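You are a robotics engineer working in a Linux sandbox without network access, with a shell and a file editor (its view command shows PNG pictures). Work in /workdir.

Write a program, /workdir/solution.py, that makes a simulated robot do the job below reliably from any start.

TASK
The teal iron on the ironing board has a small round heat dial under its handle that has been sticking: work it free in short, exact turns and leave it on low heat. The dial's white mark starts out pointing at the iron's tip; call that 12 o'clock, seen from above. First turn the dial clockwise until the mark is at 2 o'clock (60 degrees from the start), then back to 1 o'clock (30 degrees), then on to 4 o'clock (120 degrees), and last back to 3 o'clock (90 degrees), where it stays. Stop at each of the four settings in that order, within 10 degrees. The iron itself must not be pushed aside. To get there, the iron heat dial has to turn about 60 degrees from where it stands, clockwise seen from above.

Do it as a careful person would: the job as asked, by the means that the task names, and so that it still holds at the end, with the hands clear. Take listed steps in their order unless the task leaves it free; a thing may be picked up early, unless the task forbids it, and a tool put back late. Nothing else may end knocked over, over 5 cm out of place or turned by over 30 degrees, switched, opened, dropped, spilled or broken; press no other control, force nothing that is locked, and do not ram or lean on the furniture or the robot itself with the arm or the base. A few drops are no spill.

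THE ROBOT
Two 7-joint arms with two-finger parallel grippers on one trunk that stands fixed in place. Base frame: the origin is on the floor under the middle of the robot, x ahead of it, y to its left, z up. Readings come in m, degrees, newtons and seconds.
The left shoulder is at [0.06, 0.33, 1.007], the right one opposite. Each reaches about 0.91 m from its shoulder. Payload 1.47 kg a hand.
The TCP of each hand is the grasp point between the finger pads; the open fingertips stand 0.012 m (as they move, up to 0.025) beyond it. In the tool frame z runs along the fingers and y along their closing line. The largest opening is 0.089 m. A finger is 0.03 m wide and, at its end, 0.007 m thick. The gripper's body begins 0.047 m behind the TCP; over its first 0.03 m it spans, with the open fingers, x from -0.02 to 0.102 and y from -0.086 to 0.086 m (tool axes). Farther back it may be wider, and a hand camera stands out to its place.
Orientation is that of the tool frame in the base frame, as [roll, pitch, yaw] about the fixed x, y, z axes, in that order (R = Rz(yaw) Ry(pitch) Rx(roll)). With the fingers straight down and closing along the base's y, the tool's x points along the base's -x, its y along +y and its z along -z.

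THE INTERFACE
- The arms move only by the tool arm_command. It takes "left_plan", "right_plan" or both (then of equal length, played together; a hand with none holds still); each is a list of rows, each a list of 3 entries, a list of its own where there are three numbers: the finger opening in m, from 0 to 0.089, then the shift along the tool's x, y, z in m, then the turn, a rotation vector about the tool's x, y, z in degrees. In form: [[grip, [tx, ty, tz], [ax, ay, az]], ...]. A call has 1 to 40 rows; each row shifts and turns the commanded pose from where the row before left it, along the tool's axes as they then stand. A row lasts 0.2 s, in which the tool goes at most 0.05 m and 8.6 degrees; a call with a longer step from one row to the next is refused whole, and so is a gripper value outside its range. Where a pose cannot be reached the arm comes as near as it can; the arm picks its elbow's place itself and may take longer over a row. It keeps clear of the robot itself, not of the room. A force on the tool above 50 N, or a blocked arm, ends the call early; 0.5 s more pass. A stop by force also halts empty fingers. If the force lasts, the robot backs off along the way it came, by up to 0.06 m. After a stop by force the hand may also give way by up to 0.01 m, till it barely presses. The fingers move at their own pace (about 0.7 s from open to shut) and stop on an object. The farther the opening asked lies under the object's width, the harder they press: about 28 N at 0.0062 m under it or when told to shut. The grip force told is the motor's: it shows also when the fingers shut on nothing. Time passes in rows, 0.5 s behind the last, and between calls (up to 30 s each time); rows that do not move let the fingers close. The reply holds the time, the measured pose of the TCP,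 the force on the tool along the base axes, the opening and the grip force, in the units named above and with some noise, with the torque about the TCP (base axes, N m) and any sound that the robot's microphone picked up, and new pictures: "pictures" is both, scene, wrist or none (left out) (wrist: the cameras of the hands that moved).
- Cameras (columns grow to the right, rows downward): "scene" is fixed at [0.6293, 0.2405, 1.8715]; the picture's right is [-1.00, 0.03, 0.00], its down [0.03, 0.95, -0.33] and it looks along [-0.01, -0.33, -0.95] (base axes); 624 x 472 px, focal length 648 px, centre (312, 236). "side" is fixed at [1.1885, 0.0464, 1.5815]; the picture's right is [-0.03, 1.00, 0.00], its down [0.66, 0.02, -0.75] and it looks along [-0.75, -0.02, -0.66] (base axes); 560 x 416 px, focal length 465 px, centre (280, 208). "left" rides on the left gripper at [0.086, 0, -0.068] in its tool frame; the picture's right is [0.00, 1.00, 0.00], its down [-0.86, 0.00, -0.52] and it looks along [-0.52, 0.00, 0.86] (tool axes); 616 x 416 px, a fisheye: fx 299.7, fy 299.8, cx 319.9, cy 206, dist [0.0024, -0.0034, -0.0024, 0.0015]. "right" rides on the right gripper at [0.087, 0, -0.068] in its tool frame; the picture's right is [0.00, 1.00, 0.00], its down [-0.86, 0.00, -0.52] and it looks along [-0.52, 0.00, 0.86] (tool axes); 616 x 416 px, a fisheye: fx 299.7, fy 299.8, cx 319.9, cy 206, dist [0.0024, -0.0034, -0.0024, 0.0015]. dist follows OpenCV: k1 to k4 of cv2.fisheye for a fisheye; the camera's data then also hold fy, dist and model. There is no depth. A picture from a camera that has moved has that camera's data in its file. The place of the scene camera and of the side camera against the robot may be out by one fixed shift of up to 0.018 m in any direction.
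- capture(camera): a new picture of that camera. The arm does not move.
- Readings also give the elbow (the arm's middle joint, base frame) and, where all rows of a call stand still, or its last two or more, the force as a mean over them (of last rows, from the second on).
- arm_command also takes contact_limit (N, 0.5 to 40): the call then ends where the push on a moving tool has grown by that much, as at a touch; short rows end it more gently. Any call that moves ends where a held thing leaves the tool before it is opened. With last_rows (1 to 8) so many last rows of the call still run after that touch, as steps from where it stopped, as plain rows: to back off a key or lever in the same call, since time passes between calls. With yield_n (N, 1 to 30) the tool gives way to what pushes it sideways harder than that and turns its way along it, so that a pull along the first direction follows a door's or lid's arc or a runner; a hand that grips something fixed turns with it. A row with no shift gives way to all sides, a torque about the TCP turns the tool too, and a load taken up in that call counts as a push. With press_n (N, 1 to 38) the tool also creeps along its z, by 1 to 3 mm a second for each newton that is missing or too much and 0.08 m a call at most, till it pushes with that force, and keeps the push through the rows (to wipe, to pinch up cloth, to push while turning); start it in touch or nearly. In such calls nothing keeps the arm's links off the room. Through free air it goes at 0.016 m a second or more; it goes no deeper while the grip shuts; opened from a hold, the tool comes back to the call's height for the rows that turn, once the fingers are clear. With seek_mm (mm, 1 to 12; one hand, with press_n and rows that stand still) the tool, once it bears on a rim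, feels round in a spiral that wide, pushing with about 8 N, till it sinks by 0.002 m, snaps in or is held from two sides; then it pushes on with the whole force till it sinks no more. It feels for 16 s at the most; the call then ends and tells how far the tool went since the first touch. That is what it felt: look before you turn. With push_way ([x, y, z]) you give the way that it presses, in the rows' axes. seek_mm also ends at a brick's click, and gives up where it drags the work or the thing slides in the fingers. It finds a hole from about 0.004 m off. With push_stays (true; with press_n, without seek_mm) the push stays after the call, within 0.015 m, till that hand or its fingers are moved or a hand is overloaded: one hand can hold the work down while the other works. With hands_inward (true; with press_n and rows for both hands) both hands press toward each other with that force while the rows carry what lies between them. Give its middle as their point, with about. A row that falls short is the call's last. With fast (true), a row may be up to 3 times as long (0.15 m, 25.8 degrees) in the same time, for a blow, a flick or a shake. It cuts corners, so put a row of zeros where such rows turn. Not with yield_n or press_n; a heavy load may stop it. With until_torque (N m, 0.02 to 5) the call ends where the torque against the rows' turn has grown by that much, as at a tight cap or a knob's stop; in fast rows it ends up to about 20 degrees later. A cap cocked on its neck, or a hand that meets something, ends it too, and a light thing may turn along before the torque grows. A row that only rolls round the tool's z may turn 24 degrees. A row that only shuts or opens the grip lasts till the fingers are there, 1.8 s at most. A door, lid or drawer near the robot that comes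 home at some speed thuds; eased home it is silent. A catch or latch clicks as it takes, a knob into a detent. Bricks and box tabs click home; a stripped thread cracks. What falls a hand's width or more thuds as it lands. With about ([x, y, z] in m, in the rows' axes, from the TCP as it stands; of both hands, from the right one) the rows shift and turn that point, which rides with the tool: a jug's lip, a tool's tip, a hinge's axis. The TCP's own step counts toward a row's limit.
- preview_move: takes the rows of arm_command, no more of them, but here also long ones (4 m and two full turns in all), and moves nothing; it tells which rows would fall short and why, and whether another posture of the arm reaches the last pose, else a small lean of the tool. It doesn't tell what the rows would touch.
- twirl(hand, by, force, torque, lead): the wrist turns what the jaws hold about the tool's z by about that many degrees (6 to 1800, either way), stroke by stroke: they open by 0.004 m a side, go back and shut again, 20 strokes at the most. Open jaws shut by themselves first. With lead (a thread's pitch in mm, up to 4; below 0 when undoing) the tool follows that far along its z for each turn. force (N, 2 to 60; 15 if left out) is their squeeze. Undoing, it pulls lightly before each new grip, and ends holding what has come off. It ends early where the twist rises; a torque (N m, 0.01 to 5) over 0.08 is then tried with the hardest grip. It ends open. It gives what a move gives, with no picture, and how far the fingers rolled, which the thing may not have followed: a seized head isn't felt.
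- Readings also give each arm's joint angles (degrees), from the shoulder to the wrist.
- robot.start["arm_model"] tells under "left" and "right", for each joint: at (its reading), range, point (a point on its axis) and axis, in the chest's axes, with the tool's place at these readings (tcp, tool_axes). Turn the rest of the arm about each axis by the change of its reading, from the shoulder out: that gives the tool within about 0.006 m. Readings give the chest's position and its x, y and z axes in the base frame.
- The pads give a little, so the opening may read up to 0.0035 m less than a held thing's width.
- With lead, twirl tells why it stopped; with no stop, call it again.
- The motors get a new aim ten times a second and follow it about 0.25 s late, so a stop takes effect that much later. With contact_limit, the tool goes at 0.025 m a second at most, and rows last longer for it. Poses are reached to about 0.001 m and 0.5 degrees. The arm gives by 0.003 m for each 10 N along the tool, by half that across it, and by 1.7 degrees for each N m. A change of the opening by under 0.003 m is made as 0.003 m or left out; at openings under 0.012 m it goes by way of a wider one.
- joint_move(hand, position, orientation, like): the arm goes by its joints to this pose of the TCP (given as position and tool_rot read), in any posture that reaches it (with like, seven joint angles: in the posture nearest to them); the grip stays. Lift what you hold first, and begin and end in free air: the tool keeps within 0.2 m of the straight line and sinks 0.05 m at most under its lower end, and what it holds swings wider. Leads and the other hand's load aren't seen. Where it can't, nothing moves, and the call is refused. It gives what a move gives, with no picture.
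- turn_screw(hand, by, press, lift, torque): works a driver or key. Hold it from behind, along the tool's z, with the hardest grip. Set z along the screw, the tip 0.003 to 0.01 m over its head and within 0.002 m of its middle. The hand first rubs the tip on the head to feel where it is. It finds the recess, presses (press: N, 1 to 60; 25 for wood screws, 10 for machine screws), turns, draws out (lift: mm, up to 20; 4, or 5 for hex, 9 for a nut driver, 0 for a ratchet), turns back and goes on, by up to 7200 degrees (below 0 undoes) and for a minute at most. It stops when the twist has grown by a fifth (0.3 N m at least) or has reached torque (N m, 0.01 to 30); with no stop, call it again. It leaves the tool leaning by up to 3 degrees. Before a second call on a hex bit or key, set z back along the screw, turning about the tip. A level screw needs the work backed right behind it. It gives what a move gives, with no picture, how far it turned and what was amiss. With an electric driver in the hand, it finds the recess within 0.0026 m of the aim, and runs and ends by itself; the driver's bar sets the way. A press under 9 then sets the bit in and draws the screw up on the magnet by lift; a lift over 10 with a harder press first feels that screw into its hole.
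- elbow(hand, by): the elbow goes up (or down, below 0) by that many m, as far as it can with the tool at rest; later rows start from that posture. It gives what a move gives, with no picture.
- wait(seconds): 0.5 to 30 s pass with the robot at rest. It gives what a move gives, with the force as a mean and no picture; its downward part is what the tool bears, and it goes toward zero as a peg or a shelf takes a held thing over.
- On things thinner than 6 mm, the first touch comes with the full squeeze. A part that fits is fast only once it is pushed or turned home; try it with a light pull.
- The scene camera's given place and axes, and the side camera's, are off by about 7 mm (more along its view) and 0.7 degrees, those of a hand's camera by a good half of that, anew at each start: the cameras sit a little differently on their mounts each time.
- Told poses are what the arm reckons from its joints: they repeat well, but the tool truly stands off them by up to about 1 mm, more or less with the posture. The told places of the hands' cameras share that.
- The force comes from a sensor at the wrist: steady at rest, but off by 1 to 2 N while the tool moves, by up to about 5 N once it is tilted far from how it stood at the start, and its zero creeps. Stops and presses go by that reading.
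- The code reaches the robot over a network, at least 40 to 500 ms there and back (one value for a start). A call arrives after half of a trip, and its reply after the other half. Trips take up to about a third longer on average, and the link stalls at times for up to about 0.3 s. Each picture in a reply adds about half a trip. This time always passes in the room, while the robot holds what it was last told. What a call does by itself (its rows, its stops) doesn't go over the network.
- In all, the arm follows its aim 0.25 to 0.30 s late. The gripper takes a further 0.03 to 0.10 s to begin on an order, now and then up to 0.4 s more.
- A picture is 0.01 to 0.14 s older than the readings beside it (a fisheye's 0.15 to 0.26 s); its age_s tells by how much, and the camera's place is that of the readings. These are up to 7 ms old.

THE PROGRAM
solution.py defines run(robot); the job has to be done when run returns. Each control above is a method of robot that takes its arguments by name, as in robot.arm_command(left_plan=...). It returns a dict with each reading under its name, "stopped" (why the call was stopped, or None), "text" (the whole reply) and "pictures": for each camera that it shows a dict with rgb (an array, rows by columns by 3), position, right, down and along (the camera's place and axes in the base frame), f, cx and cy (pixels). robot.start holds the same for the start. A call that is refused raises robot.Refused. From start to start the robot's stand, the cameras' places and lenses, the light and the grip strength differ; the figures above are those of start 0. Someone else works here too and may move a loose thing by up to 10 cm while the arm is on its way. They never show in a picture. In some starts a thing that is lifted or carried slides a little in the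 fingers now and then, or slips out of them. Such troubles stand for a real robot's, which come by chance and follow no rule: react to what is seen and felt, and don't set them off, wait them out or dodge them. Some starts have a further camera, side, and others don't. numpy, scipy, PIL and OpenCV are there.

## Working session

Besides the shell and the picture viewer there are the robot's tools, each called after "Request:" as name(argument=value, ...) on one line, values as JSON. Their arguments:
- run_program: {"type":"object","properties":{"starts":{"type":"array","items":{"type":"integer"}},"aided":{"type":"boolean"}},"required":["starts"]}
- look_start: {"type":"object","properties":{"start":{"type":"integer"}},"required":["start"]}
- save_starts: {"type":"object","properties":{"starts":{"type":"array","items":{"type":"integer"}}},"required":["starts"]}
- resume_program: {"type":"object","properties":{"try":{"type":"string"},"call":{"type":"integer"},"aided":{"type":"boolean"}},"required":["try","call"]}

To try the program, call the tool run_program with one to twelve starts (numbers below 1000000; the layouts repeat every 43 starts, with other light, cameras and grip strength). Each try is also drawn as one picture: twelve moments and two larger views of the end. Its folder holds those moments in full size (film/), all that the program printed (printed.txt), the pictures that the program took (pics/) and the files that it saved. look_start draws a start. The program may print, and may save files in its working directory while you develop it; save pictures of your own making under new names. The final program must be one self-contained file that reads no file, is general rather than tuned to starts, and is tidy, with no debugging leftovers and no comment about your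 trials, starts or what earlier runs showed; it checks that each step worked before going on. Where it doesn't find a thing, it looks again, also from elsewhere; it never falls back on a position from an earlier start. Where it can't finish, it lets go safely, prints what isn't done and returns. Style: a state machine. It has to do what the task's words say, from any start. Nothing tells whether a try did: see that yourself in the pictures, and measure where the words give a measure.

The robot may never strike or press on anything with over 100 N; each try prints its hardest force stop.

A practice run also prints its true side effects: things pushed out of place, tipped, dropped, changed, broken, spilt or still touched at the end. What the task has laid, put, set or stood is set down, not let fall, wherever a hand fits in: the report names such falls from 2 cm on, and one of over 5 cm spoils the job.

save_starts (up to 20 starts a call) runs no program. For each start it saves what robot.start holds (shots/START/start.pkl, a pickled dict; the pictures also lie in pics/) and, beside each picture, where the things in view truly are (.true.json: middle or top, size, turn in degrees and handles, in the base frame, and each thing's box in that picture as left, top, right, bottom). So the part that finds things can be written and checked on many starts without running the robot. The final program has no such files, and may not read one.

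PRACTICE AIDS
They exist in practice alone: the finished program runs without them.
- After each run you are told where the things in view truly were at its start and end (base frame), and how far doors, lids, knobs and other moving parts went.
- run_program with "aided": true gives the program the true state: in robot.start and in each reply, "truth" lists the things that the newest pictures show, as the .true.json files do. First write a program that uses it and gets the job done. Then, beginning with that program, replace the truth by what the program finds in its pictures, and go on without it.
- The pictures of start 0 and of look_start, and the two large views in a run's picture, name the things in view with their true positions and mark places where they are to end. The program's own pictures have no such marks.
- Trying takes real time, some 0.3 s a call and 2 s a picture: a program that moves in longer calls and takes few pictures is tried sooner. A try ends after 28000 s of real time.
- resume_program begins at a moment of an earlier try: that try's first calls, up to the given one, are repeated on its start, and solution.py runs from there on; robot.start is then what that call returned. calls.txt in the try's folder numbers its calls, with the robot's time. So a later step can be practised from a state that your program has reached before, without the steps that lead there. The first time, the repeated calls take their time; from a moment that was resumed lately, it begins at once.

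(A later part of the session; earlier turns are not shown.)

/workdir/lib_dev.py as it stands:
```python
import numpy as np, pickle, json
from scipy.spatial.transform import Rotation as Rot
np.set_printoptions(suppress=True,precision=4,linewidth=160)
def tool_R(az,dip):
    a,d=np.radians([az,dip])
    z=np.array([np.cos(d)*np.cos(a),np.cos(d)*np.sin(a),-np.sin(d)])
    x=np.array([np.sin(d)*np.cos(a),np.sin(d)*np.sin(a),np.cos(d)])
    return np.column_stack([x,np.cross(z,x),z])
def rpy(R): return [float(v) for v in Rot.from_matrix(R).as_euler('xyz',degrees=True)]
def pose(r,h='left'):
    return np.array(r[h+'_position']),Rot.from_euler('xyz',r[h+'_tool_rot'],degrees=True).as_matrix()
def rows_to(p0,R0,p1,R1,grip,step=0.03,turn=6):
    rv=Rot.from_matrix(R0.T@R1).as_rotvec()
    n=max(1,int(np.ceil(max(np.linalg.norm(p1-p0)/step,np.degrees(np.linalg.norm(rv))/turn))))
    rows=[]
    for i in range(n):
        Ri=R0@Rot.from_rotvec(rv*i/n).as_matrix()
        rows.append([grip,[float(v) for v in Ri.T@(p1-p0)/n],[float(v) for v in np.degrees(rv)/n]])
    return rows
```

View /workdir/runs/003_start1/film.png

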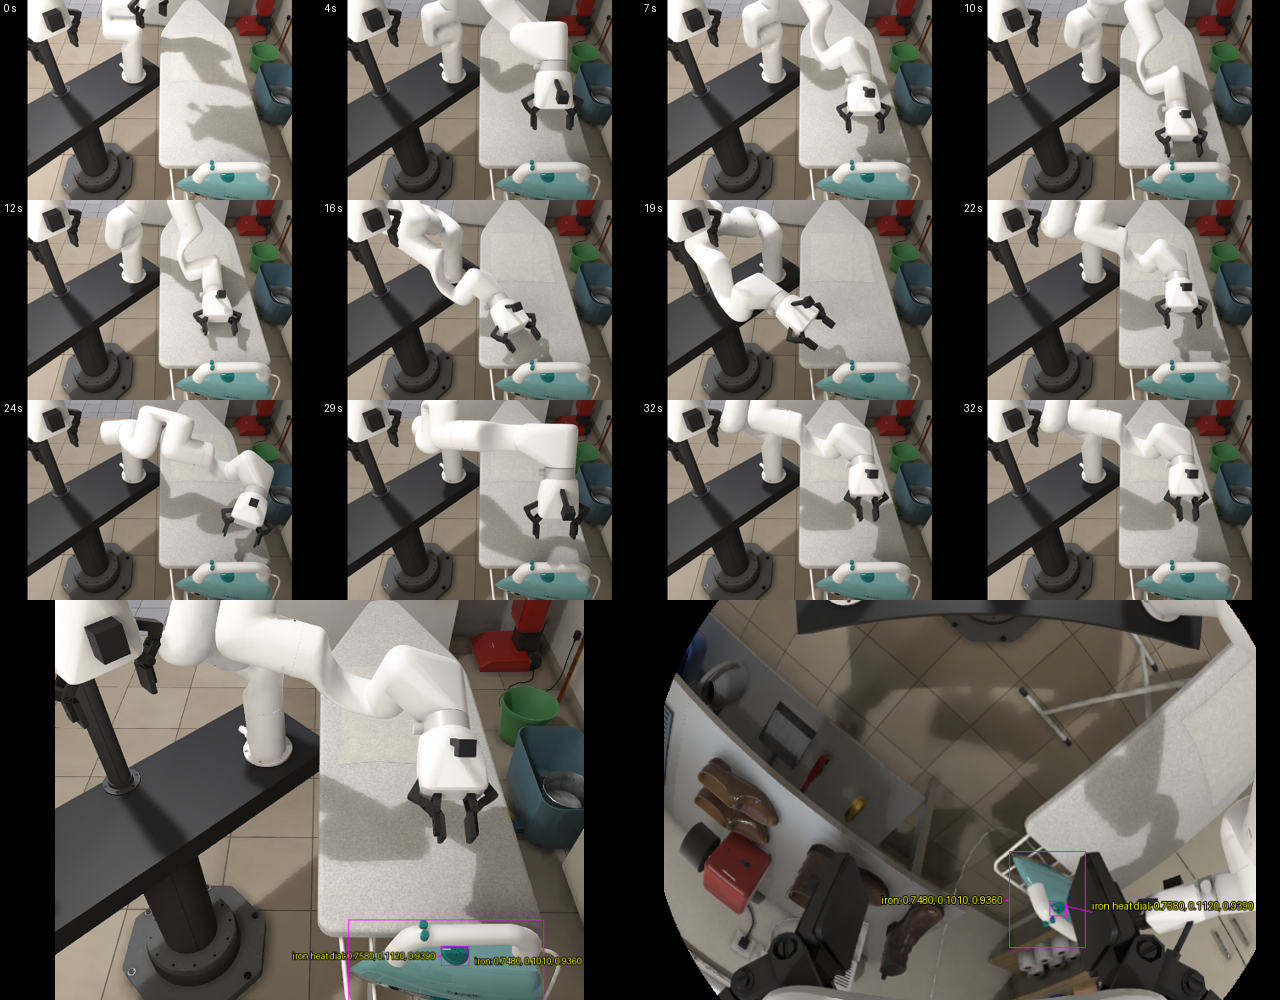

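```bash
cd /workdir; cat > mont.py <<'E'
import sys
from PIL import Image, ImageDraw
out,cols=sys.argv[1],int(sys.argv[2]); fs=sys.argv[3:]
ims=[Image.open(f).convert('RGB') for f in fs]
w=max(i.width for i in ims);h=max(i.height for i in ims)
W=Image.new('RGB',(w*cols,h*((len(ims)+cols-1)//cols)))
for k,i in enumerate(ims):
    ImageDraw.Draw(i).text((4,4),'/'.join(fs[k].split('/')[-3:]),fill=(255,255,0))
    W.paste(i,((k%cols)*w,(k//cols)*h))
W.save(out)
E
python3 mont.py pics/a.png 3 runs/003_start1/pics/0{02,03,04,05,06,07,08,09,10,11,12,13}_left.png
```

```text
(no output)
```

View /workdir/pics/a.png

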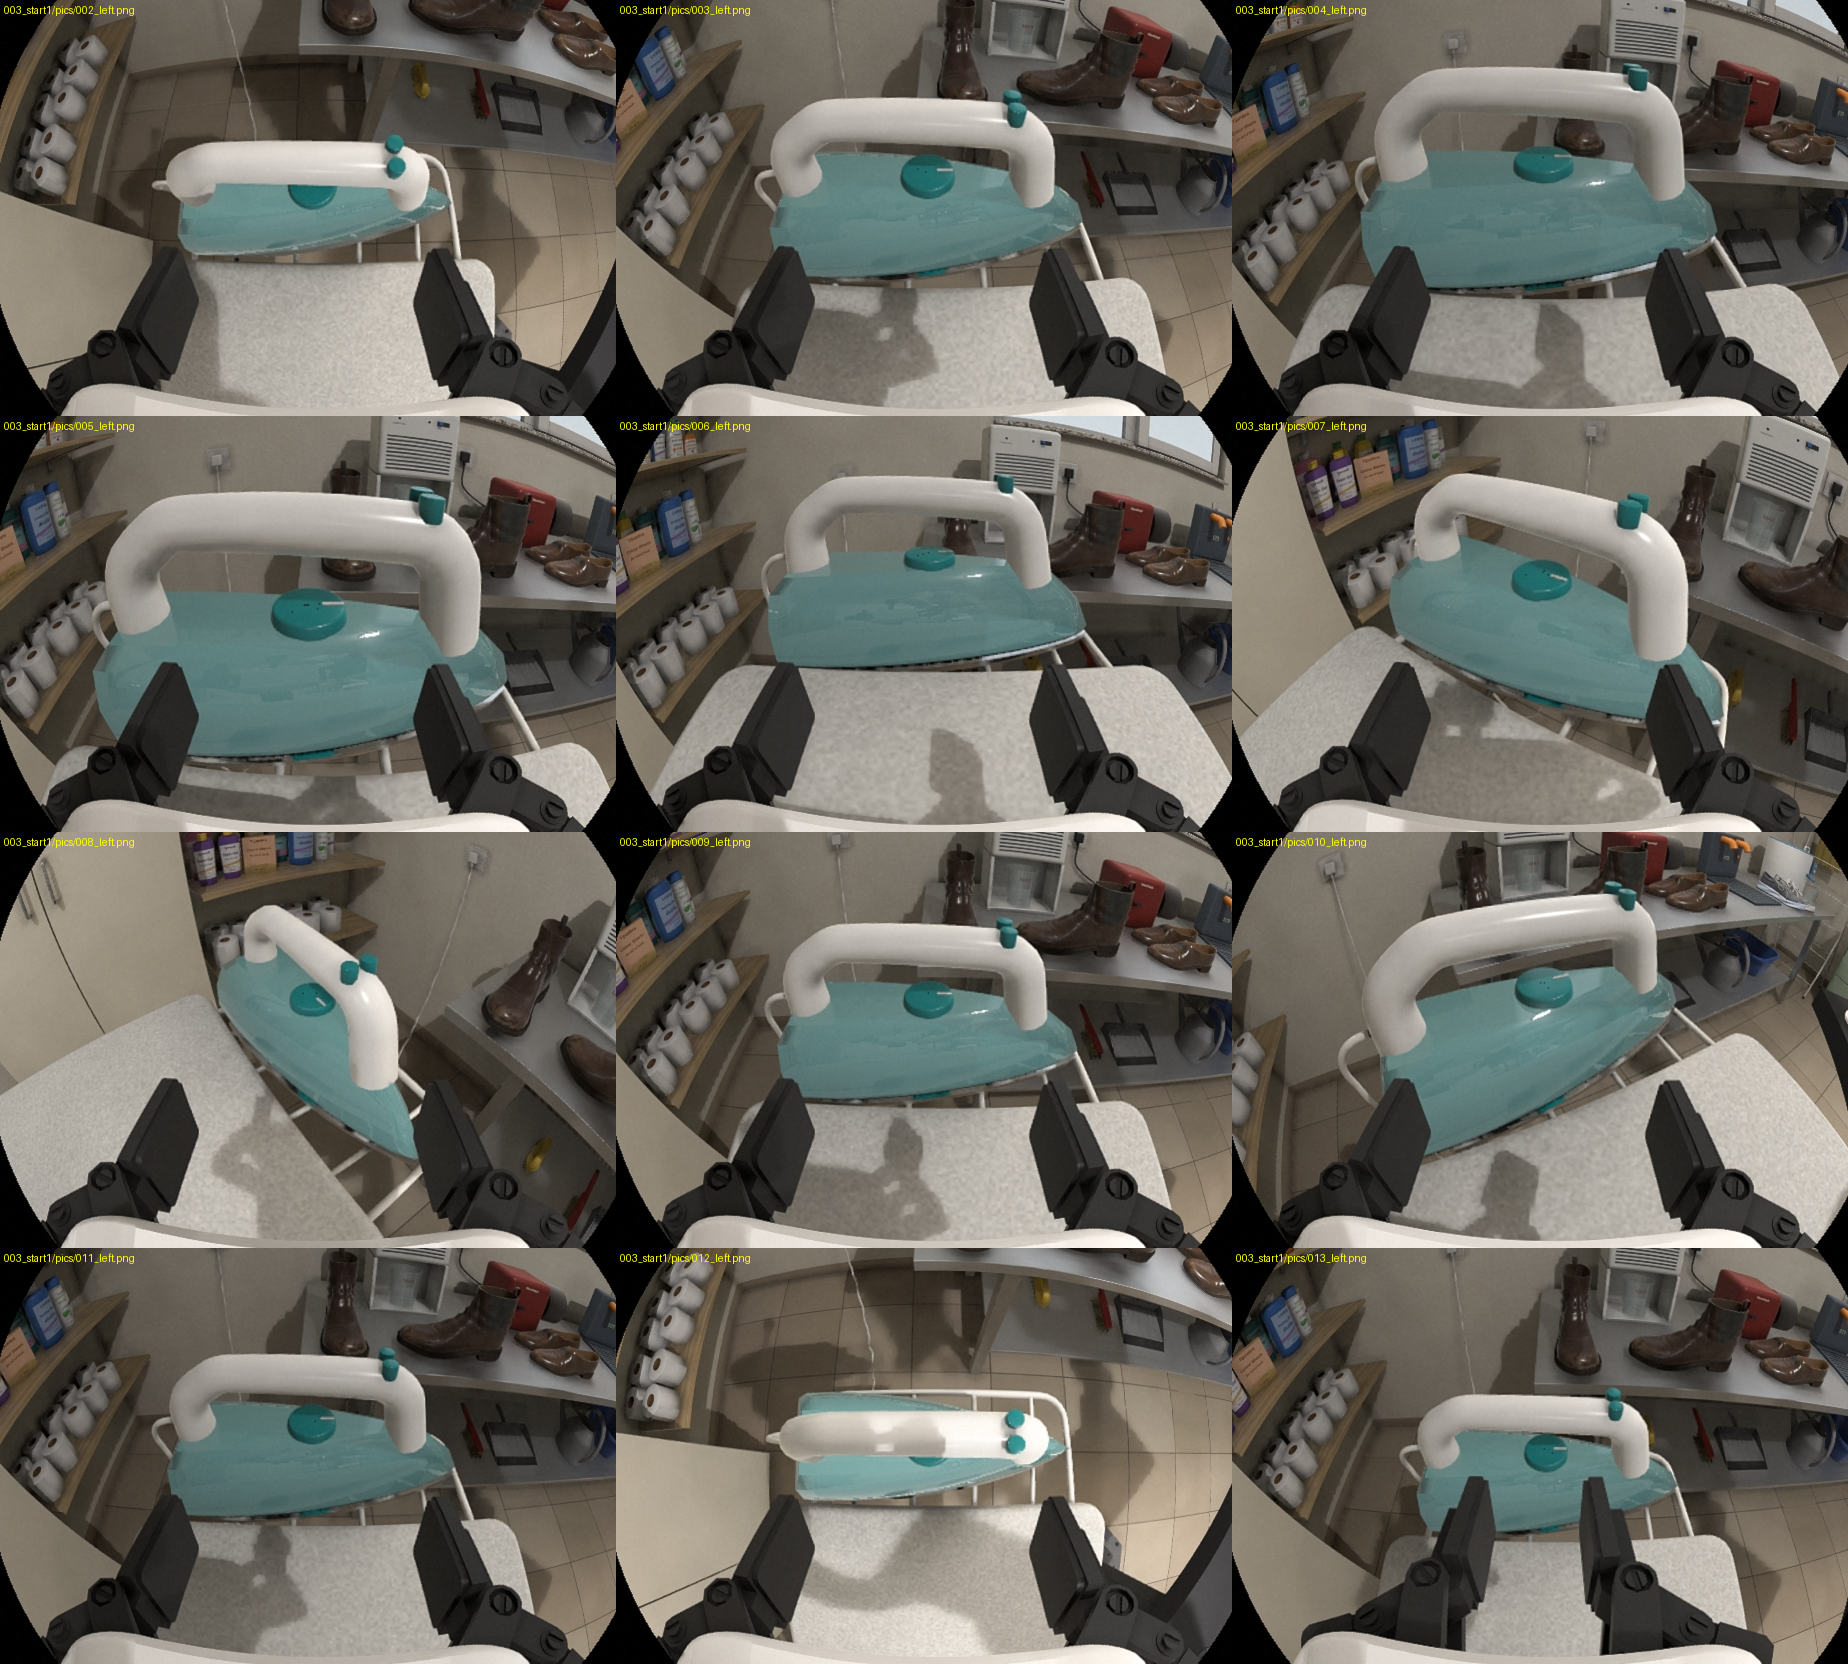

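```bash
cd /workdir; cat > camlib.py <<'E'
import numpy as np, cv2, pickle
def project(cam,P):
    P=np.asarray(P,float)
    d=P-cam['position']
    x,y,z=d@cam['right'],d@cam['down'],d@cam['along']
    if cam.get('model')=='fisheye':
        r=np.hypot(x,y)+1e-12; t=np.arctan2(r,z); k=cam['dist']
        td=t*(1+k[0]*t**2+k[1]*t**4+k[2]*t**6+k[3]*t**8)
        return np.stack([cam['cx']+cam['f']*td*x/r,cam['cy']+cam['fy']*td*y/r],-1)
    return np.stack([cam['cx']+cam['f']*x/z,cam['cy']+cam['f']*y/z],-1)
def sample(cam,P,interp=cv2.INTER_CUBIC):
    uv=project(cam,P).astype(np.float32)
    return cv2.remap(cam['rgb'],uv[...,0],uv[...,1],interp)
E
cat > geo.py <<'E'
from camlib import *
V=pickle.load(open('runs/003_start1/views.pkl','rb'))
c=np.array([0.758,0.112,0.0]); u=np.array([-1,-1,0])/2**.5; w=np.array([1,-1,0])/2**.5
res=0.00025
a=np.arange(-0.16,0.14,res); z=np.arange(1.03,0.88,-res)
A,Z=np.meshgrid(a,z)
outs=[]
for k in (4,3):
    cam=V[k]['pictures']['left']
    im=sample(cam,c+A[...,None]*u+Z[...,None]*np.array([0,0,1.])).copy()
    for aa in np.arange(-0.16,0.14,0.01):
        x=int((aa+0.16)/res); cv2.line(im,(x,0),(x,8),(255,255,0)); cv2.putText(im,'%d'%round(aa*100),(x-6,20),0,0.35,(255,255,0))
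        for zz in np.arange(0.88,1.03,0.01):
            cv2.circle(im,(x,int((1.03-zz)/res)),1,(255,0,0),-1)
    for zz in np.arange(0.88,1.03,0.01):
        cv2.putText(im,'%.2f'%zz,(0,int((1.03-zz)/res)+4),0,0.35,(255,255,0))
    outs.append(im); print(cam['position'])
cv2.imwrite('pics/a.png',np.vstack(outs)[...,::-1])
res=0.0002
g=np.arange(-0.035,0.035,res); A,B=np.meshgrid(g,-g)
outs=[]
for k in (1,2,3,5,6,8):
    cam=V[k]['pictures']['left']
    im=sample(cam,c+A[...,None]*u+B[...,None]*w+np.array([0,0,0.944])).copy()
    cv2.circle(im,(175,175),int(0.02/res),(255,0,0)); cv2.circle(im,(175,175),1,(255,0,0))
    outs.append(cv2.resize(im[:350,:350],None,fx=1.5,fy=1.5))
cv2.imwrite('pics/b.png',np.vstack([np.hstack(outs[:3]),np.hstack(outs[3:])])[...,::-1])
E
python3 geo.py
```

```text
[0.5979 0.2733 1.0274]
[0.6632 0.2059 1.0382]
```

View /workdir/pics/a.png

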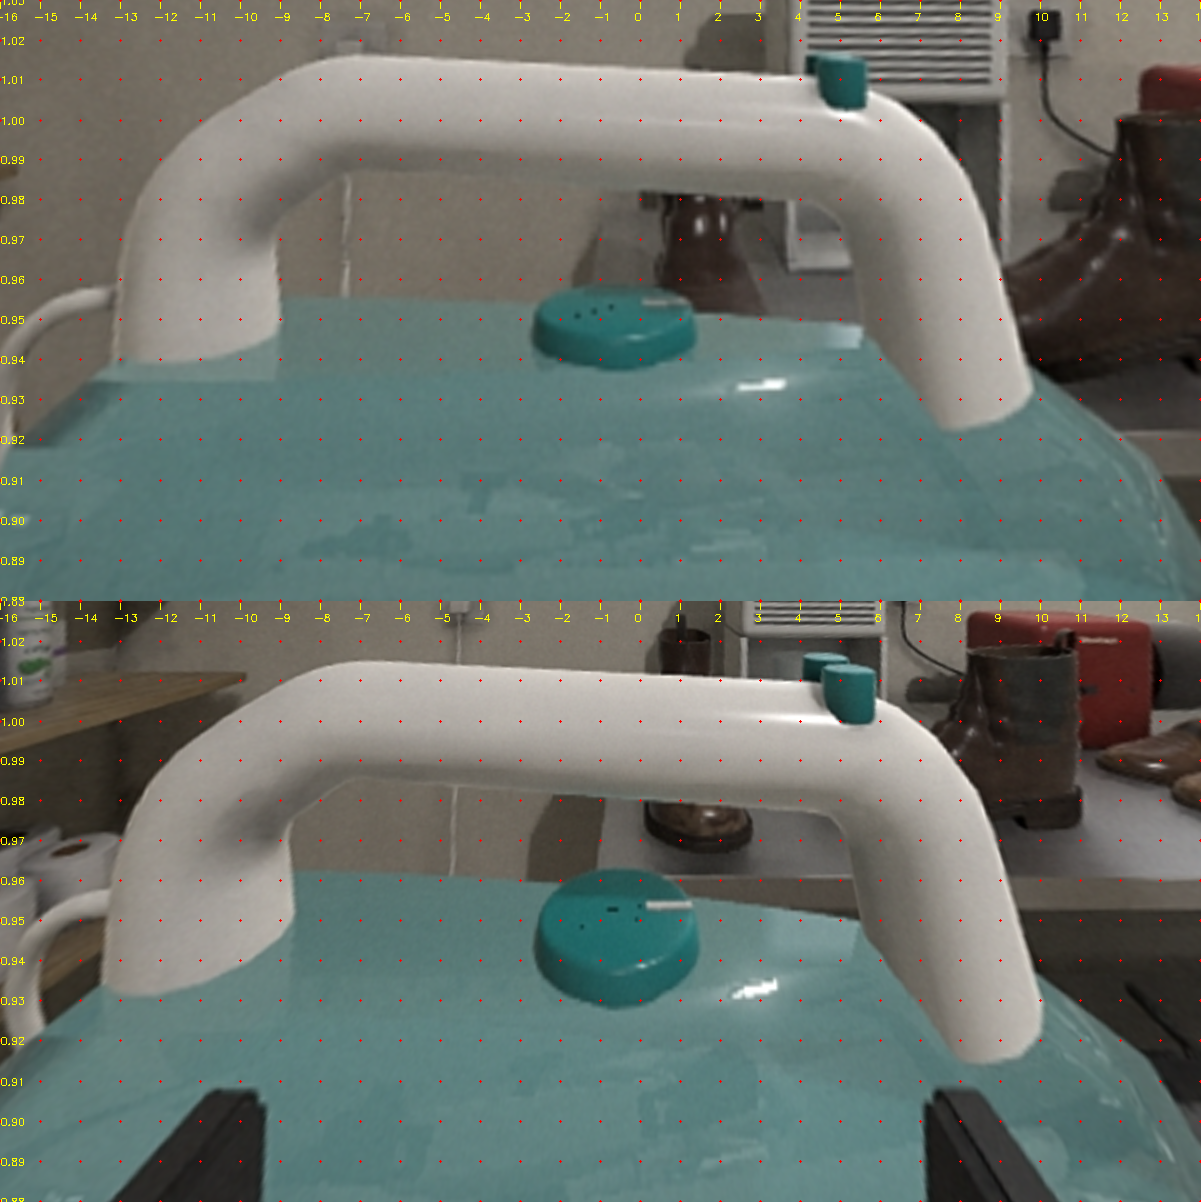

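View /workdir/pics/b.png

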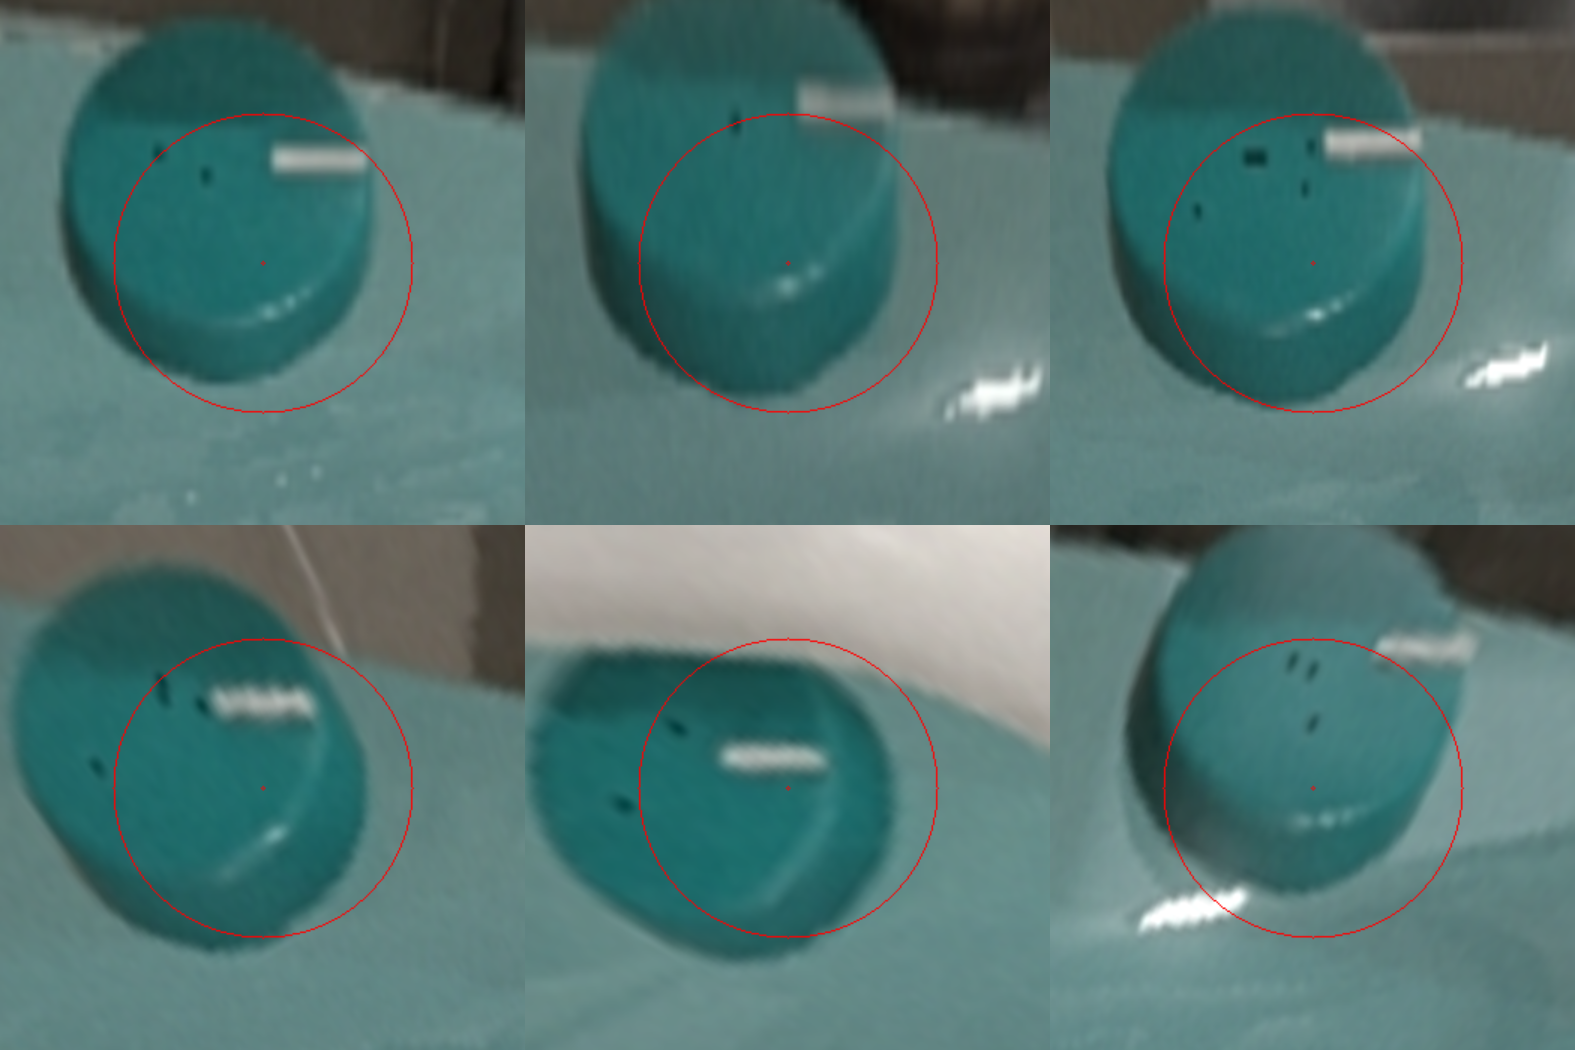

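```bash
cd /workdir; cat > chk.py <<'E'
from camlib import *
from lib_dev import *
ims=[]
for i in range(31):
    s=pickle.load(open(f'shots/{i}/start.pkl','rb'))
    p,R=pose(s); c=s['pictures']['left']
    print(i,R.T@(c['position']-p),R.T@c['along'],c['f'],c['fy'],c['cx'],c['cy'],c['dist'],c['rgb'].shape,s['left_finger_gap'],s['left_position'],s['right_position'])
    if i<12: ims.append(cv2.copyMakeBorder(c['rgb'],0,480-c['rgb'].shape[0],0,660-c['rgb'].shape[1],cv2.BORDER_CONSTANT)[150:] if c['rgb'].shape[0]<=480 and c['rgb'].shape[1]<=660 else np.zeros((330,660,3),np.uint8))
cv2.imwrite('pics/a.png',np.vstack([np.hstack(ims[k:k+3]) for k in range(0,12,3)])[...,::-1])
E
python3 chk.py
```

```text
0 [ 0.0869 -0.     -0.0682] [-0.5171  0.0015  0.8559] 299.7 299.8 319.9 206.0 [ 0.0024 -0.0034 -0.0024  0.0015] (416, 616, 3) 0.0887 [0.3416, 0.1921, 1.2115] [0.3569, -0.1611, 1.2613]
1 [ 0.0867 -0.0008 -0.0683] [-0.5174 -0.001   0.8557] 299.7 299.8 319.9 206.0 [ 0.0024 -0.0034 -0.0024  0.0015] (416, 616, 3) 0.0889 [0.3212, 0.2242, 1.2277] [0.3078, -0.0888, 1.2638]
2 [ 0.087  -0.0005 -0.0683] [-0.5157 -0.002   0.8567] 299.7 299.8 319.9 206.0 [ 0.0024 -0.0034 -0.0024  0.0015] (416, 616, 3) 0.0887 [0.357, 0.1624, 1.1969] [0.3117, -0.0747, 1.2775]
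3 [ 0.086   0.0002 -0.0683] [-0.5189 -0.0022  0.8549] 299.7 299.8 319.9 206.0 [ 0.0024 -0.0034 -0.0024  0.0015] (416, 616, 3) 0.0888 [0.3651, 0.1411, 1.1975] [0.2984, -0.1167, 1.2626]
4 [ 0.0872 -0.0003 -0.0682] [-0.5172 -0.0025  0.8559] 299.7 299.8 319.9 206.0 [ 0.0024 -0.0034 -0.0024  0.0015] (416, 616, 3) 0.0889 [0.2816, 0.1527, 1.2801] [0.3849, -0.0733, 1.1991]
5 [ 0.0872  0.0003 -0.0683] [-0.5162  0.0012  0.8565] 299.7 299.8 319.9 206.0 [ 0.0024 -0.0034 -0.0024  0.0015] (416, 616, 3) 0.0888 [0.3357, 0.2017, 1.2099] [0.3129, -0.069, 1.2328]
6 [ 0.0868  0.0008 -0.068 ] [-0.5176  0.0011  0.8557] 299.7 299.8 319.9 206.0 [ 0.0024 -0.0034 -0.0024  0.0015] (416, 616, 3) 0.0887 [0.2822, 0.1518, 1.2903] [0.2956, -0.1219, 1.2965]
7 [ 0.0867 -0.0004 -0.068 ] [-0.5167  0.0001  0.8562] 299.7 299.8 319.9 206.0 [ 0.0024 -0.0034 -0.0024  0.0015] (416, 616, 3) 0.0887 [0.2759, 0.1635, 1.2488] [0.3856, -0.069, 1.1699]
8 [ 0.0872  0.0001 -0.0683] [-0.516   0.0008  0.8566] 299.7 299.8 319.9 206.0 [ 0.0024 -0.0034 -0.0024  0.0015] (416, 616, 3) 0.0888 [0.3286, 0.2121, 1.2484] [0.3088, -0.0863, 1.2459]
9 [ 0.0869 -0.0006 -0.0682] [-0.5187  0.0014  0.8549] 299.7 299.8 319.9 206.0 [ 0.0024 -0.0034 -0.0024  0.0015] (416, 616, 3) 0.0887 [0.3481, 0.1788, 1.1987] [0.3085, -0.0853, 1.2908]
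10 [ 0.0872  0.0006 -0.0682] [-0.5173  0.0016  0.8558] 299.7 299.8 319.9 206.0 [ 0.0024 -0.0034 -0.0024  0.0015] (416, 616, 3) 0.0888 [0.3426, 0.19, 1.2223] [0.384, -0.077, 1.1962]
11 [ 0.0863 -0.0004 -0.0683] [-0.5152 -0.0006  0.8571] 299.7 299.8 319.9 206.0 [ 0.0024 -0.0034 -0.0024  0.0015] (416, 616, 3) 0.0889 [0.3587, 0.1571, 1.2025] [0.3789, -0.0987, 1.2098]
12 [ 0.0871 -0.0005 -0.0679] [-0.5175 -0.0025  0.8557] 299.7 299.8 319.9 206.0 [ 0.0024 -0.0034 -0.0024  0.0015] (416, 616, 3) 0.0887 [0.3637, 0.1455, 1.2013] [0.3721, -0.1221, 1.2385]
13 [ 0.0859 -0.0004 -0.0684] [-0.5161 -0.0001  0.8565] 299.7 299.8 319.9 206.0 [ 0.0024 -0.0034 -0.0024  0.0015] (416, 616, 3) 0.0887 [0.3152, 0.2321, 1.2781] [0.3767, -0.1084, 1.2332]
14 [ 0.087  -0.0008 -0.0681] [-0.5174  0.0003  0.8558] 299.7 299.8 319.9 206.0 [ 0.0024 -0.0034 -0.0024  0.0015] (416, 616, 3) 0.0889 [0.3409, 0.1938, 1.2368] [0.3079, -0.0875, 1.2435]
15 [ 0.0856 -0.0003 -0.0684] [-0.5164 -0.0005  0.8563] 299.7 299.8 319.9 206.0 [ 0.0024 -0.0034 -0.0024  0.0015] (416, 616, 3) 0.0889 [0.2868, 0.143, 1.2992] [0.3668, -0.137, 1.2155]
16 [ 0.0863  0.0006 -0.0679] [-0.5167  0.0011  0.8562] 299.7 299.8 319.9 206.0 [ 0.0024 -0.0034 -0.0024  0.0015] (416, 616, 3) 0.0887 [0.3151, 0.2313, 1.224] [0.3736, -0.1177, 1.2362]
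17 [ 0.0865  0.0004 -0.0682] [-0.5178 -0.0004  0.8555] 299.7 299.8 319.9 206.0 [ 0.0024 -0.0034 -0.0024  0.0015] (416, 616, 3) 0.0888 [0.3554, 0.1656, 1.1994] [0.307, -0.0914, 1.2562]
18 [ 0.087   0.0011 -0.0681] [-0.5177 -0.0005  0.8556] 299.7 299.8 319.9 206.0 [ 0.0024 -0.0034 -0.0024  0.0015] (416, 616, 3) 0.0888 [0.2938, 0.1281, 1.2838] [0.353, -0.1697, 1.2141]
19 [ 0.086   0.0004 -0.0682] [-0.5161 -0.0009  0.8565] 299.7 299.8 319.9 206.0 [ 0.0024 -0.0034 -0.0024  0.0015] (416, 616, 3) 0.089 [0.2695, 0.1728, 1.2635] [0.3116, -0.0786, 1.2512]
20 [ 0.0861 -0.0002 -0.0681] [-0.5161  0.0007  0.8565] 299.7 299.8 319.9 206.0 [ 0.0024 -0.0034 -0.0024  0.0015] (416, 616, 3) 0.0888 [0.3452, 0.1863, 1.2481] [0.3128, -0.068, 1.2748]
21 [ 0.0863 -0.0013 -0.0683] [-0.5157  0.001   0.8568] 299.7 299.8 319.9 206.0 [ 0.0024 -0.0034 -0.0024  0.0015] (416, 616, 3) 0.0889 [0.3412, 0.1932, 1.246] [0.3081, -0.0873, 1.2747]
22 [ 0.087   0.0005 -0.0684] [-0.516  -0.0009  0.8566] 299.7 299.8 319.9 206.0 [ 0.0024 -0.0034 -0.0024  0.0015] (416, 616, 3) 0.089 [0.3493, 0.176, 1.2033] [0.3156, -0.0554, 1.2406]
23 [ 0.0871 -0.0004 -0.0681] [-0.5185  0.0012  0.8551] 299.7 299.8 319.9 206.0 [ 0.0024 -0.0034 -0.0024  0.0015] (416, 616, 3) 0.0888 [0.2659, 0.1782, 1.2945] [0.2995, -0.1129, 1.2656]
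24 [ 0.0857 -0.0004 -0.068 ] [-0.518   0.001   0.8554] 299.7 299.8 319.9 206.0 [ 0.0024 -0.0034 -0.0024  0.0015] (416, 616, 3) 0.0887 [0.3511, 0.1731, 1.2065] [0.3579, -0.1595, 1.2366]
25 [ 0.087  -0.0003 -0.0681] [-0.5157  0.      0.8567] 299.7 299.8 319.9 206.0 [ 0.0024 -0.0034 -0.0024  0.0015] (416, 616, 3) 0.0887 [0.3375, 0.1986, 1.2331] [0.3711, -0.1262, 1.2025]
26 [ 0.087   0.0002 -0.0678] [-0.5157  0.0012  0.8568] 299.7 299.8 319.9 206.0 [ 0.0024 -0.0034 -0.0024  0.0015] (416, 616, 3) 0.0888 [0.3301, 0.2109, 1.2544] [0.3036, -0.1008, 1.2983]
27 [ 0.0863 -0.0006 -0.0683] [-0.5162  0.0021  0.8564] 299.7 299.8 319.9 206.0 [ 0.0024 -0.0034 -0.0024  0.0015] (416, 616, 3) 0.0887 [0.3543, 0.1679, 1.247] [0.3631, -0.1476, 1.2163]
28 [ 0.0859  0.0004 -0.0681] [-0.5191 -0.0009  0.8547] 299.7 299.8 319.9 206.0 [ 0.0024 -0.0034 -0.0024  0.0015] (416, 616, 3) 0.0889 [0.3253, 0.2171, 1.2665] [0.3067, -0.0927, 1.2707]
29 [ 0.0863 -0.0003 -0.0682] [-0.5179  0.0002  0.8555] 299.7 299.8 319.9 206.0 [ 0.0024 -0.0034 -0.0024  0.0015] (416, 616, 3) 0.0887 [0.3604, 0.1536, 1.2204] [0.3616, -0.1504, 1.1942]
30 [ 0.086   0.0007 -0.0683] [-0.517  -0.0007  0.856 ] 299.7 299.8 319.9 206.0 [ 0.0024 -0.0034 -0.0024  0.0015] (416, 616, 3) 0.0888 [0.3376, 0.2001, 1.2479] [0.373, -0.1199, 1.2376]
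```

View /workdir/pics/a.png

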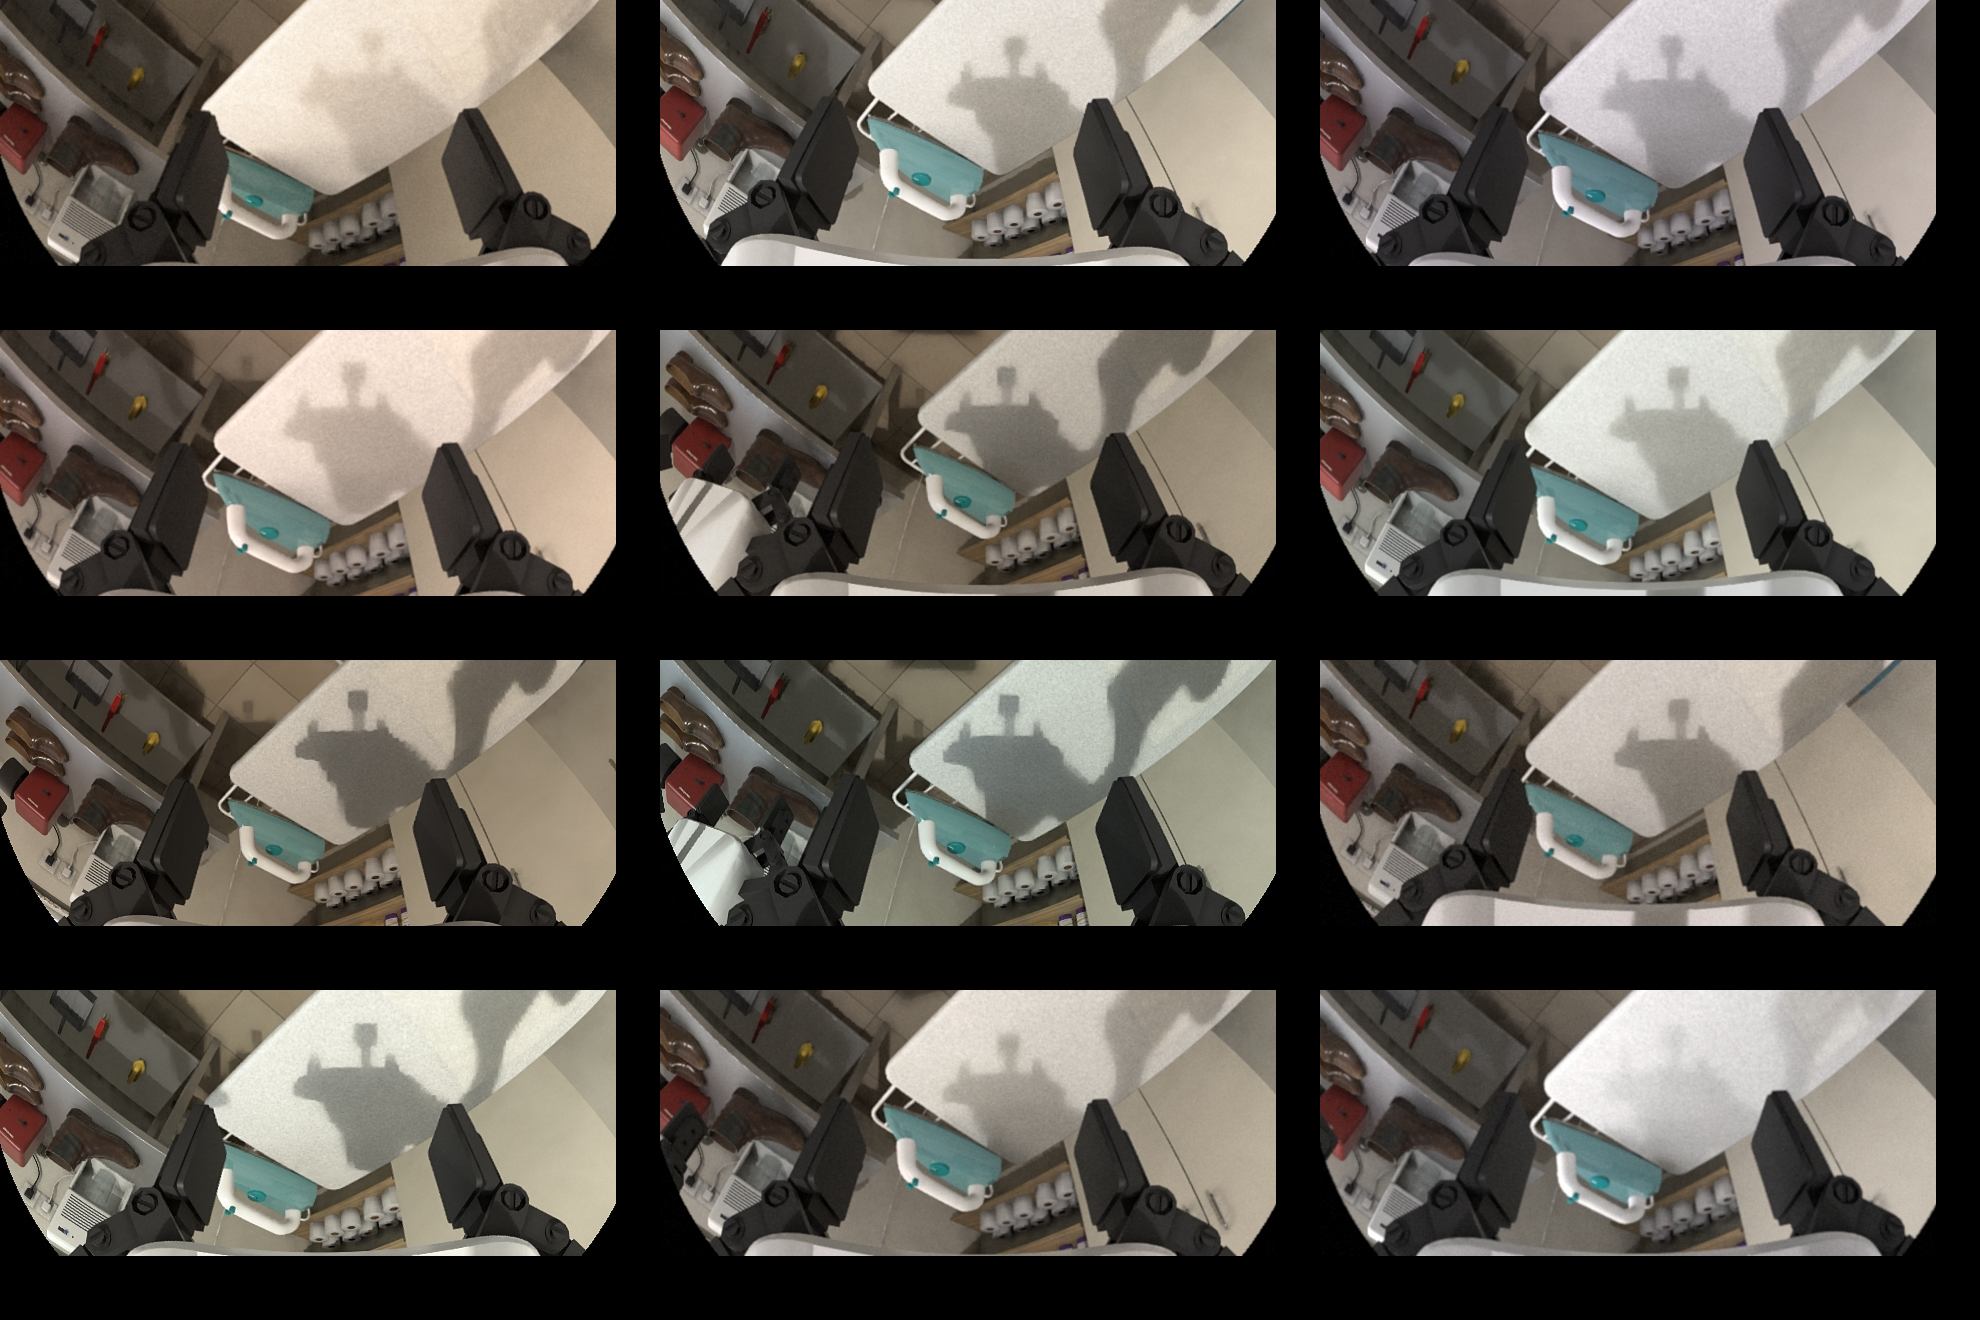

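```bash
cd /workdir; cat > ik.py <<'E'
from lib_dev import *
from scipy.optimize import least_squares
s=pickle.load(open('shots/0/start.pkl','rb'))
M=s['arm_model']['left']; CH=np.array(s['chest position'])
def fk(q):
    R=np.eye(3); t=np.zeros(3); pts=[]
    for a,p,d in zip(M['axis'],M['point'],np.radians(q-np.array(M['at']))):
        a=np.array(a);p=np.array(p); pts.append(R@p+t+CH)
        Q=Rot.from_rotvec(a/np.linalg.norm(a)*d).as_matrix()
        t=t+R@(p-Q@p); R=R@Q
    return R@np.array(M['tcp'])+t+CH, R@np.array(M['tool_axes']).T, np.array(pts)
def ik(p,R,q0,j3=None):
    lo,hi=np.array(M['range']).T
    def f(q):
        a,B,_=fk(q)
        return np.r_[(a-p)*1000,Rot.from_matrix(B.T@R).as_rotvec()*200,(q-q0)*0.002]
    r=least_squares(f,np.clip(q0,lo+1,hi-1),bounds=(lo,hi))
    return r.x,np.linalg.norm(r.fun[:6])
if __name__=='__main__':
  for c in ([0.829,0.041,0.953],[0.758,0.112,0.953]):
    for q0 in ([3,25,0,115,128,58,-150],[50,45,-65,110,130,75,-120],[-40,45,65,110,-170,60,150]):
        q=np.array(q0,float); print('--',c,q0)
        for az in (-45,-60,-75,-60,-45,-30,-20,-10):
            R=tool_R(az,5); q,e=ik(np.array(c)-0.014*R[:,2],R,q)
            P=fk(q)[2]
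            print(az,q.round(0),round(e,1),'elbow',P[3].round(3),'wrist',P[5].round(3))
E
python3 ik.py
```

```text
-- [0.829, 0.041, 0.953] [3, 25, 0, 115, 128, 58, -150]
-45 [  14.   47.    1.   79.  130.   41. -141.] 0.0 elbow [0.302 0.27  1.17 ] wrist [0.615 0.188 1.035]
-60 [  11.   53.   -3.   69.  111.   56. -126.] 0.0 elbow [0.322 0.281 1.14 ] wrist [0.648 0.232 1.021]
-75 [   8.   69.   -8.   45.  100.   72. -112.] 0.0 elbow [0.35  0.296 1.066] wrist [0.694 0.271 1.004]
-60 [  13.   53.   -5.   70.  112.   57. -126.] 0.0 elbow [0.321 0.277 1.14 ] wrist [0.648 0.232 1.02 ]
-45 [  18.   47.   -5.   79.  132.   43. -140.] 0.0 elbow [0.299 0.259 1.17 ] wrist [0.614 0.186 1.033]
-30 [  25.   45.   -9.   81.  159.   33. -157.] 0.0 elbow [0.283 0.233 1.179] wrist [0.594 0.142 1.045]
-20 [  69.  108. -101.   81.  175.   31.  -65.] 2.8 elbow [0.209 0.085 0.926] wrist [0.558 0.064 0.947]
-10 [ 69. 103. -97.  72. 165.  14. -61.] 0.0 elbow [0.213 0.082 0.946] wrist [0.558 0.021 0.939]
-- [0.829, 0.041, 0.953] [50, 45, -65, 110, 130, 75, -120]
-45 [  49.   60.  -52.   83.  151.   60. -119.] 0.0 elbow [0.269 0.156 1.127] wrist [0.601 0.175 1.012]
-60 [  39.   65.  -53.   73.  143.   76. -113.] 0.0 elbow [0.304 0.188 1.1  ] wrist [0.64  0.229 1.006]
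-75 [  24.   77.  -53.   47.  139.   87. -106.] 0.0 elbow [0.344 0.251 1.045] wrist [0.691 0.271 0.996]
-60 [  39.   66.  -54.   73.  143.   77. -113.] 0.0 elbow [0.304 0.186 1.098] wrist [0.64  0.229 1.005]
-45 [  50.   61.  -54.   83.  152.   61. -118.] 0.0 elbow [0.268 0.152 1.123] wrist [0.6   0.175 1.011]
-30 [  57.   60.  -55.   84.  166.   42. -124.] 0.0 elbow [0.242 0.127 1.126] wrist [0.576 0.114 1.018]
-20 [  69.  108. -102.   81.  175.   31.  -65.] 2.8 elbow [0.209 0.085 0.926] wrist [0.558 0.065 0.947]
-10 [ 69. 103. -97.  72. 165.  14. -61.] 0.0 elbow [0.213 0.082 0.946] wrist [0.558 0.021 0.939]
-- [0.829, 0.041, 0.953] [-40, 45, 65, 110, -170, 60, 150]
-45 [ -14.   91.   83.   40. -175.  -20.   89.] 0.0 elbow [0.356 0.353 0.997] wrist [0.699 0.278 0.974]
-60 [  1.  83.  12.  28. -90. -47.  66.] 34.2 elbow [0.357 0.316 0.994] wrist [0.704 0.294 0.947]
-75 [  1.  82.   8.  28. -90. -54.  68.] 76.7 elbow [0.357 0.32  0.994] wrist [0.705 0.304 0.951]
-60 [  1.  83.  12.  28. -90. -47.  66.] 34.2 elbow [0.357 0.316 0.994] wrist [0.704 0.294 0.947]
-45 [  5.  93.   7.   6. -94. -40.  83.] 0.0 elbow [0.349 0.301 0.94 ] wrist [0.698 0.279 0.966]
-30 [  11.   93.   77.   -3. -175.  -28.   97.] 31.7 elbow [0.337 0.224 0.981] wrist [0.687 0.25  0.986]
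-20 [ 16.  83. -82.  -3. -93. -22. 175.] 51.2 elbow [0.355 0.3   1.037] wrist [0.649 0.117 1.094]
-10 [ 16.  83. -85.  -3. -90. -21. 175.] 63.2 elbow [0.354 0.302 1.039] wrist [0.651 0.121 1.091]
-- [0.758, 0.112, 0.953] [3, 25, 0, 115, 128, 58, -150]
-45 [   7.   32.    1.  104.  130.   51. -148.] 0.0 elbow [0.257 0.305 1.229] wrist [0.549 0.263 1.04 ]
-60 [   4.   38.   -2.   95.  110.   64. -136.] 0.0 elbow [0.281 0.316 1.206] wrist [0.585 0.306 1.03 ]
-75 [   1.   48.   -4.   79.   97.   78. -127.] 0.0 elbow [0.313 0.328 1.164] wrist [0.633 0.343 1.021]
-60 [   5.   38.   -3.   95.  111.   64. -136.] 0.0 elbow [0.281 0.314 1.206] wrist [0.584 0.306 1.03 ]
-45 [   9.   32.   -2.  104.  130.   52. -147.] 0.0 elbow [0.256 0.3   1.229] wrist [0.549 0.262 1.039]
-30 [  15.   29.   -2.  107.  155.   44. -162.] 0.0 elbow [0.24  0.283 1.24 ] wrist [0.527 0.218 1.048]
-20 [  20.   28.   -4.  108.  175.   41. -174.] 0.0 elbow [0.233 0.27  1.242] wrist [0.518 0.192 1.051]
-10 [ 85. 101. -90. 104. 175.  30. -75.] 0.0 elbow [0.139 0.048 0.954] wrist [0.488 0.085 0.957]
-- [0.758, 0.112, 0.953] [50, 45, -65, 110, 130, 75, -120]
-45 [  54.   48.  -57.  108.  147.   72. -127.] 0.0 elbow [0.234 0.165 1.183] wrist [0.534 0.25  1.021]
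-60 [  43.   54.  -56.   98.  137.   89. -122.] 0.0 elbow [0.274 0.187 1.157] wrist [0.574 0.302 1.016]
-75 [  32.   62.  -55.   81.  131.  103. -118.] 0.0 elbow [0.314 0.223 1.118] wrist [0.627 0.343 1.011]
-60 [  44.   54.  -56.   98.  137.   89. -122.] 0.0 elbow [0.274 0.186 1.156] wrist [0.574 0.302 1.016]
-45 [  55.   48.  -57.  108.  147.   73. -126.] 0.0 elbow [0.234 0.162 1.181] wrist [0.534 0.249 1.02 ]
-30 [  64.   46.  -58.  110.  162.   55. -132.] 0.0 elbow [0.202 0.143 1.191] wrist [0.509 0.191 1.026]
-20 [  67.   45.  -57.  109.  175.   44. -141.] 0.0 elbow [0.19  0.14  1.195] wrist [0.502 0.154 1.034]
-10 [ 85. 101. -90. 104. 175.  30. -75.] 0.0 elbow [0.139 0.048 0.954] wrist [0.488 0.085 0.957]
-- [0.758, 0.112, 0.953] [-40, 45, 65, 110, -170, 60, 150]
-45 [ -43.   90.   84.   81. -175.   -8.   85.] 0.0 elbow [0.309 0.493 1.002] wrist [0.627 0.35  0.969]
-60 [ -26.   90.   82.   45. -175.  -41.   87.] 0.0 elbow [0.346 0.413 0.999] wrist [0.694 0.375 0.971]
-75 [ -5.  83.   1.  27. -90. -71.  71.] 34.1 elbow [0.356 0.353 0.993] wrist [0.704 0.38  0.953]
-60 [ -4.  95.  -1.   0. -92. -64.  86.] 0.0 elbow [0.346 0.352 0.927] wrist [0.693 0.375 0.971]
-45 [ -7.  93. -88.  -3.  -6. -58.  90.] 40.3 elbow [0.343 0.419 0.989] wrist [0.69  0.367 0.974]
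-30 [ -6.  92. -93.  -3.  -2. -51.  93.] 82.1 elbow [0.345 0.413 0.997] wrist [0.691 0.354 0.978]
-20 [  -4.   88. -104.   -3.   -2.  -46.  106.] 109.0 elbow [0.348 0.402 1.03 ] wrist [0.692 0.334 1.018]
-10 [ 12.  76. -85.  -3. -90. -43. 175.] 118.0 elbow [0.35  0.321 1.072] wrist [0.65  0.16  1.159]
```

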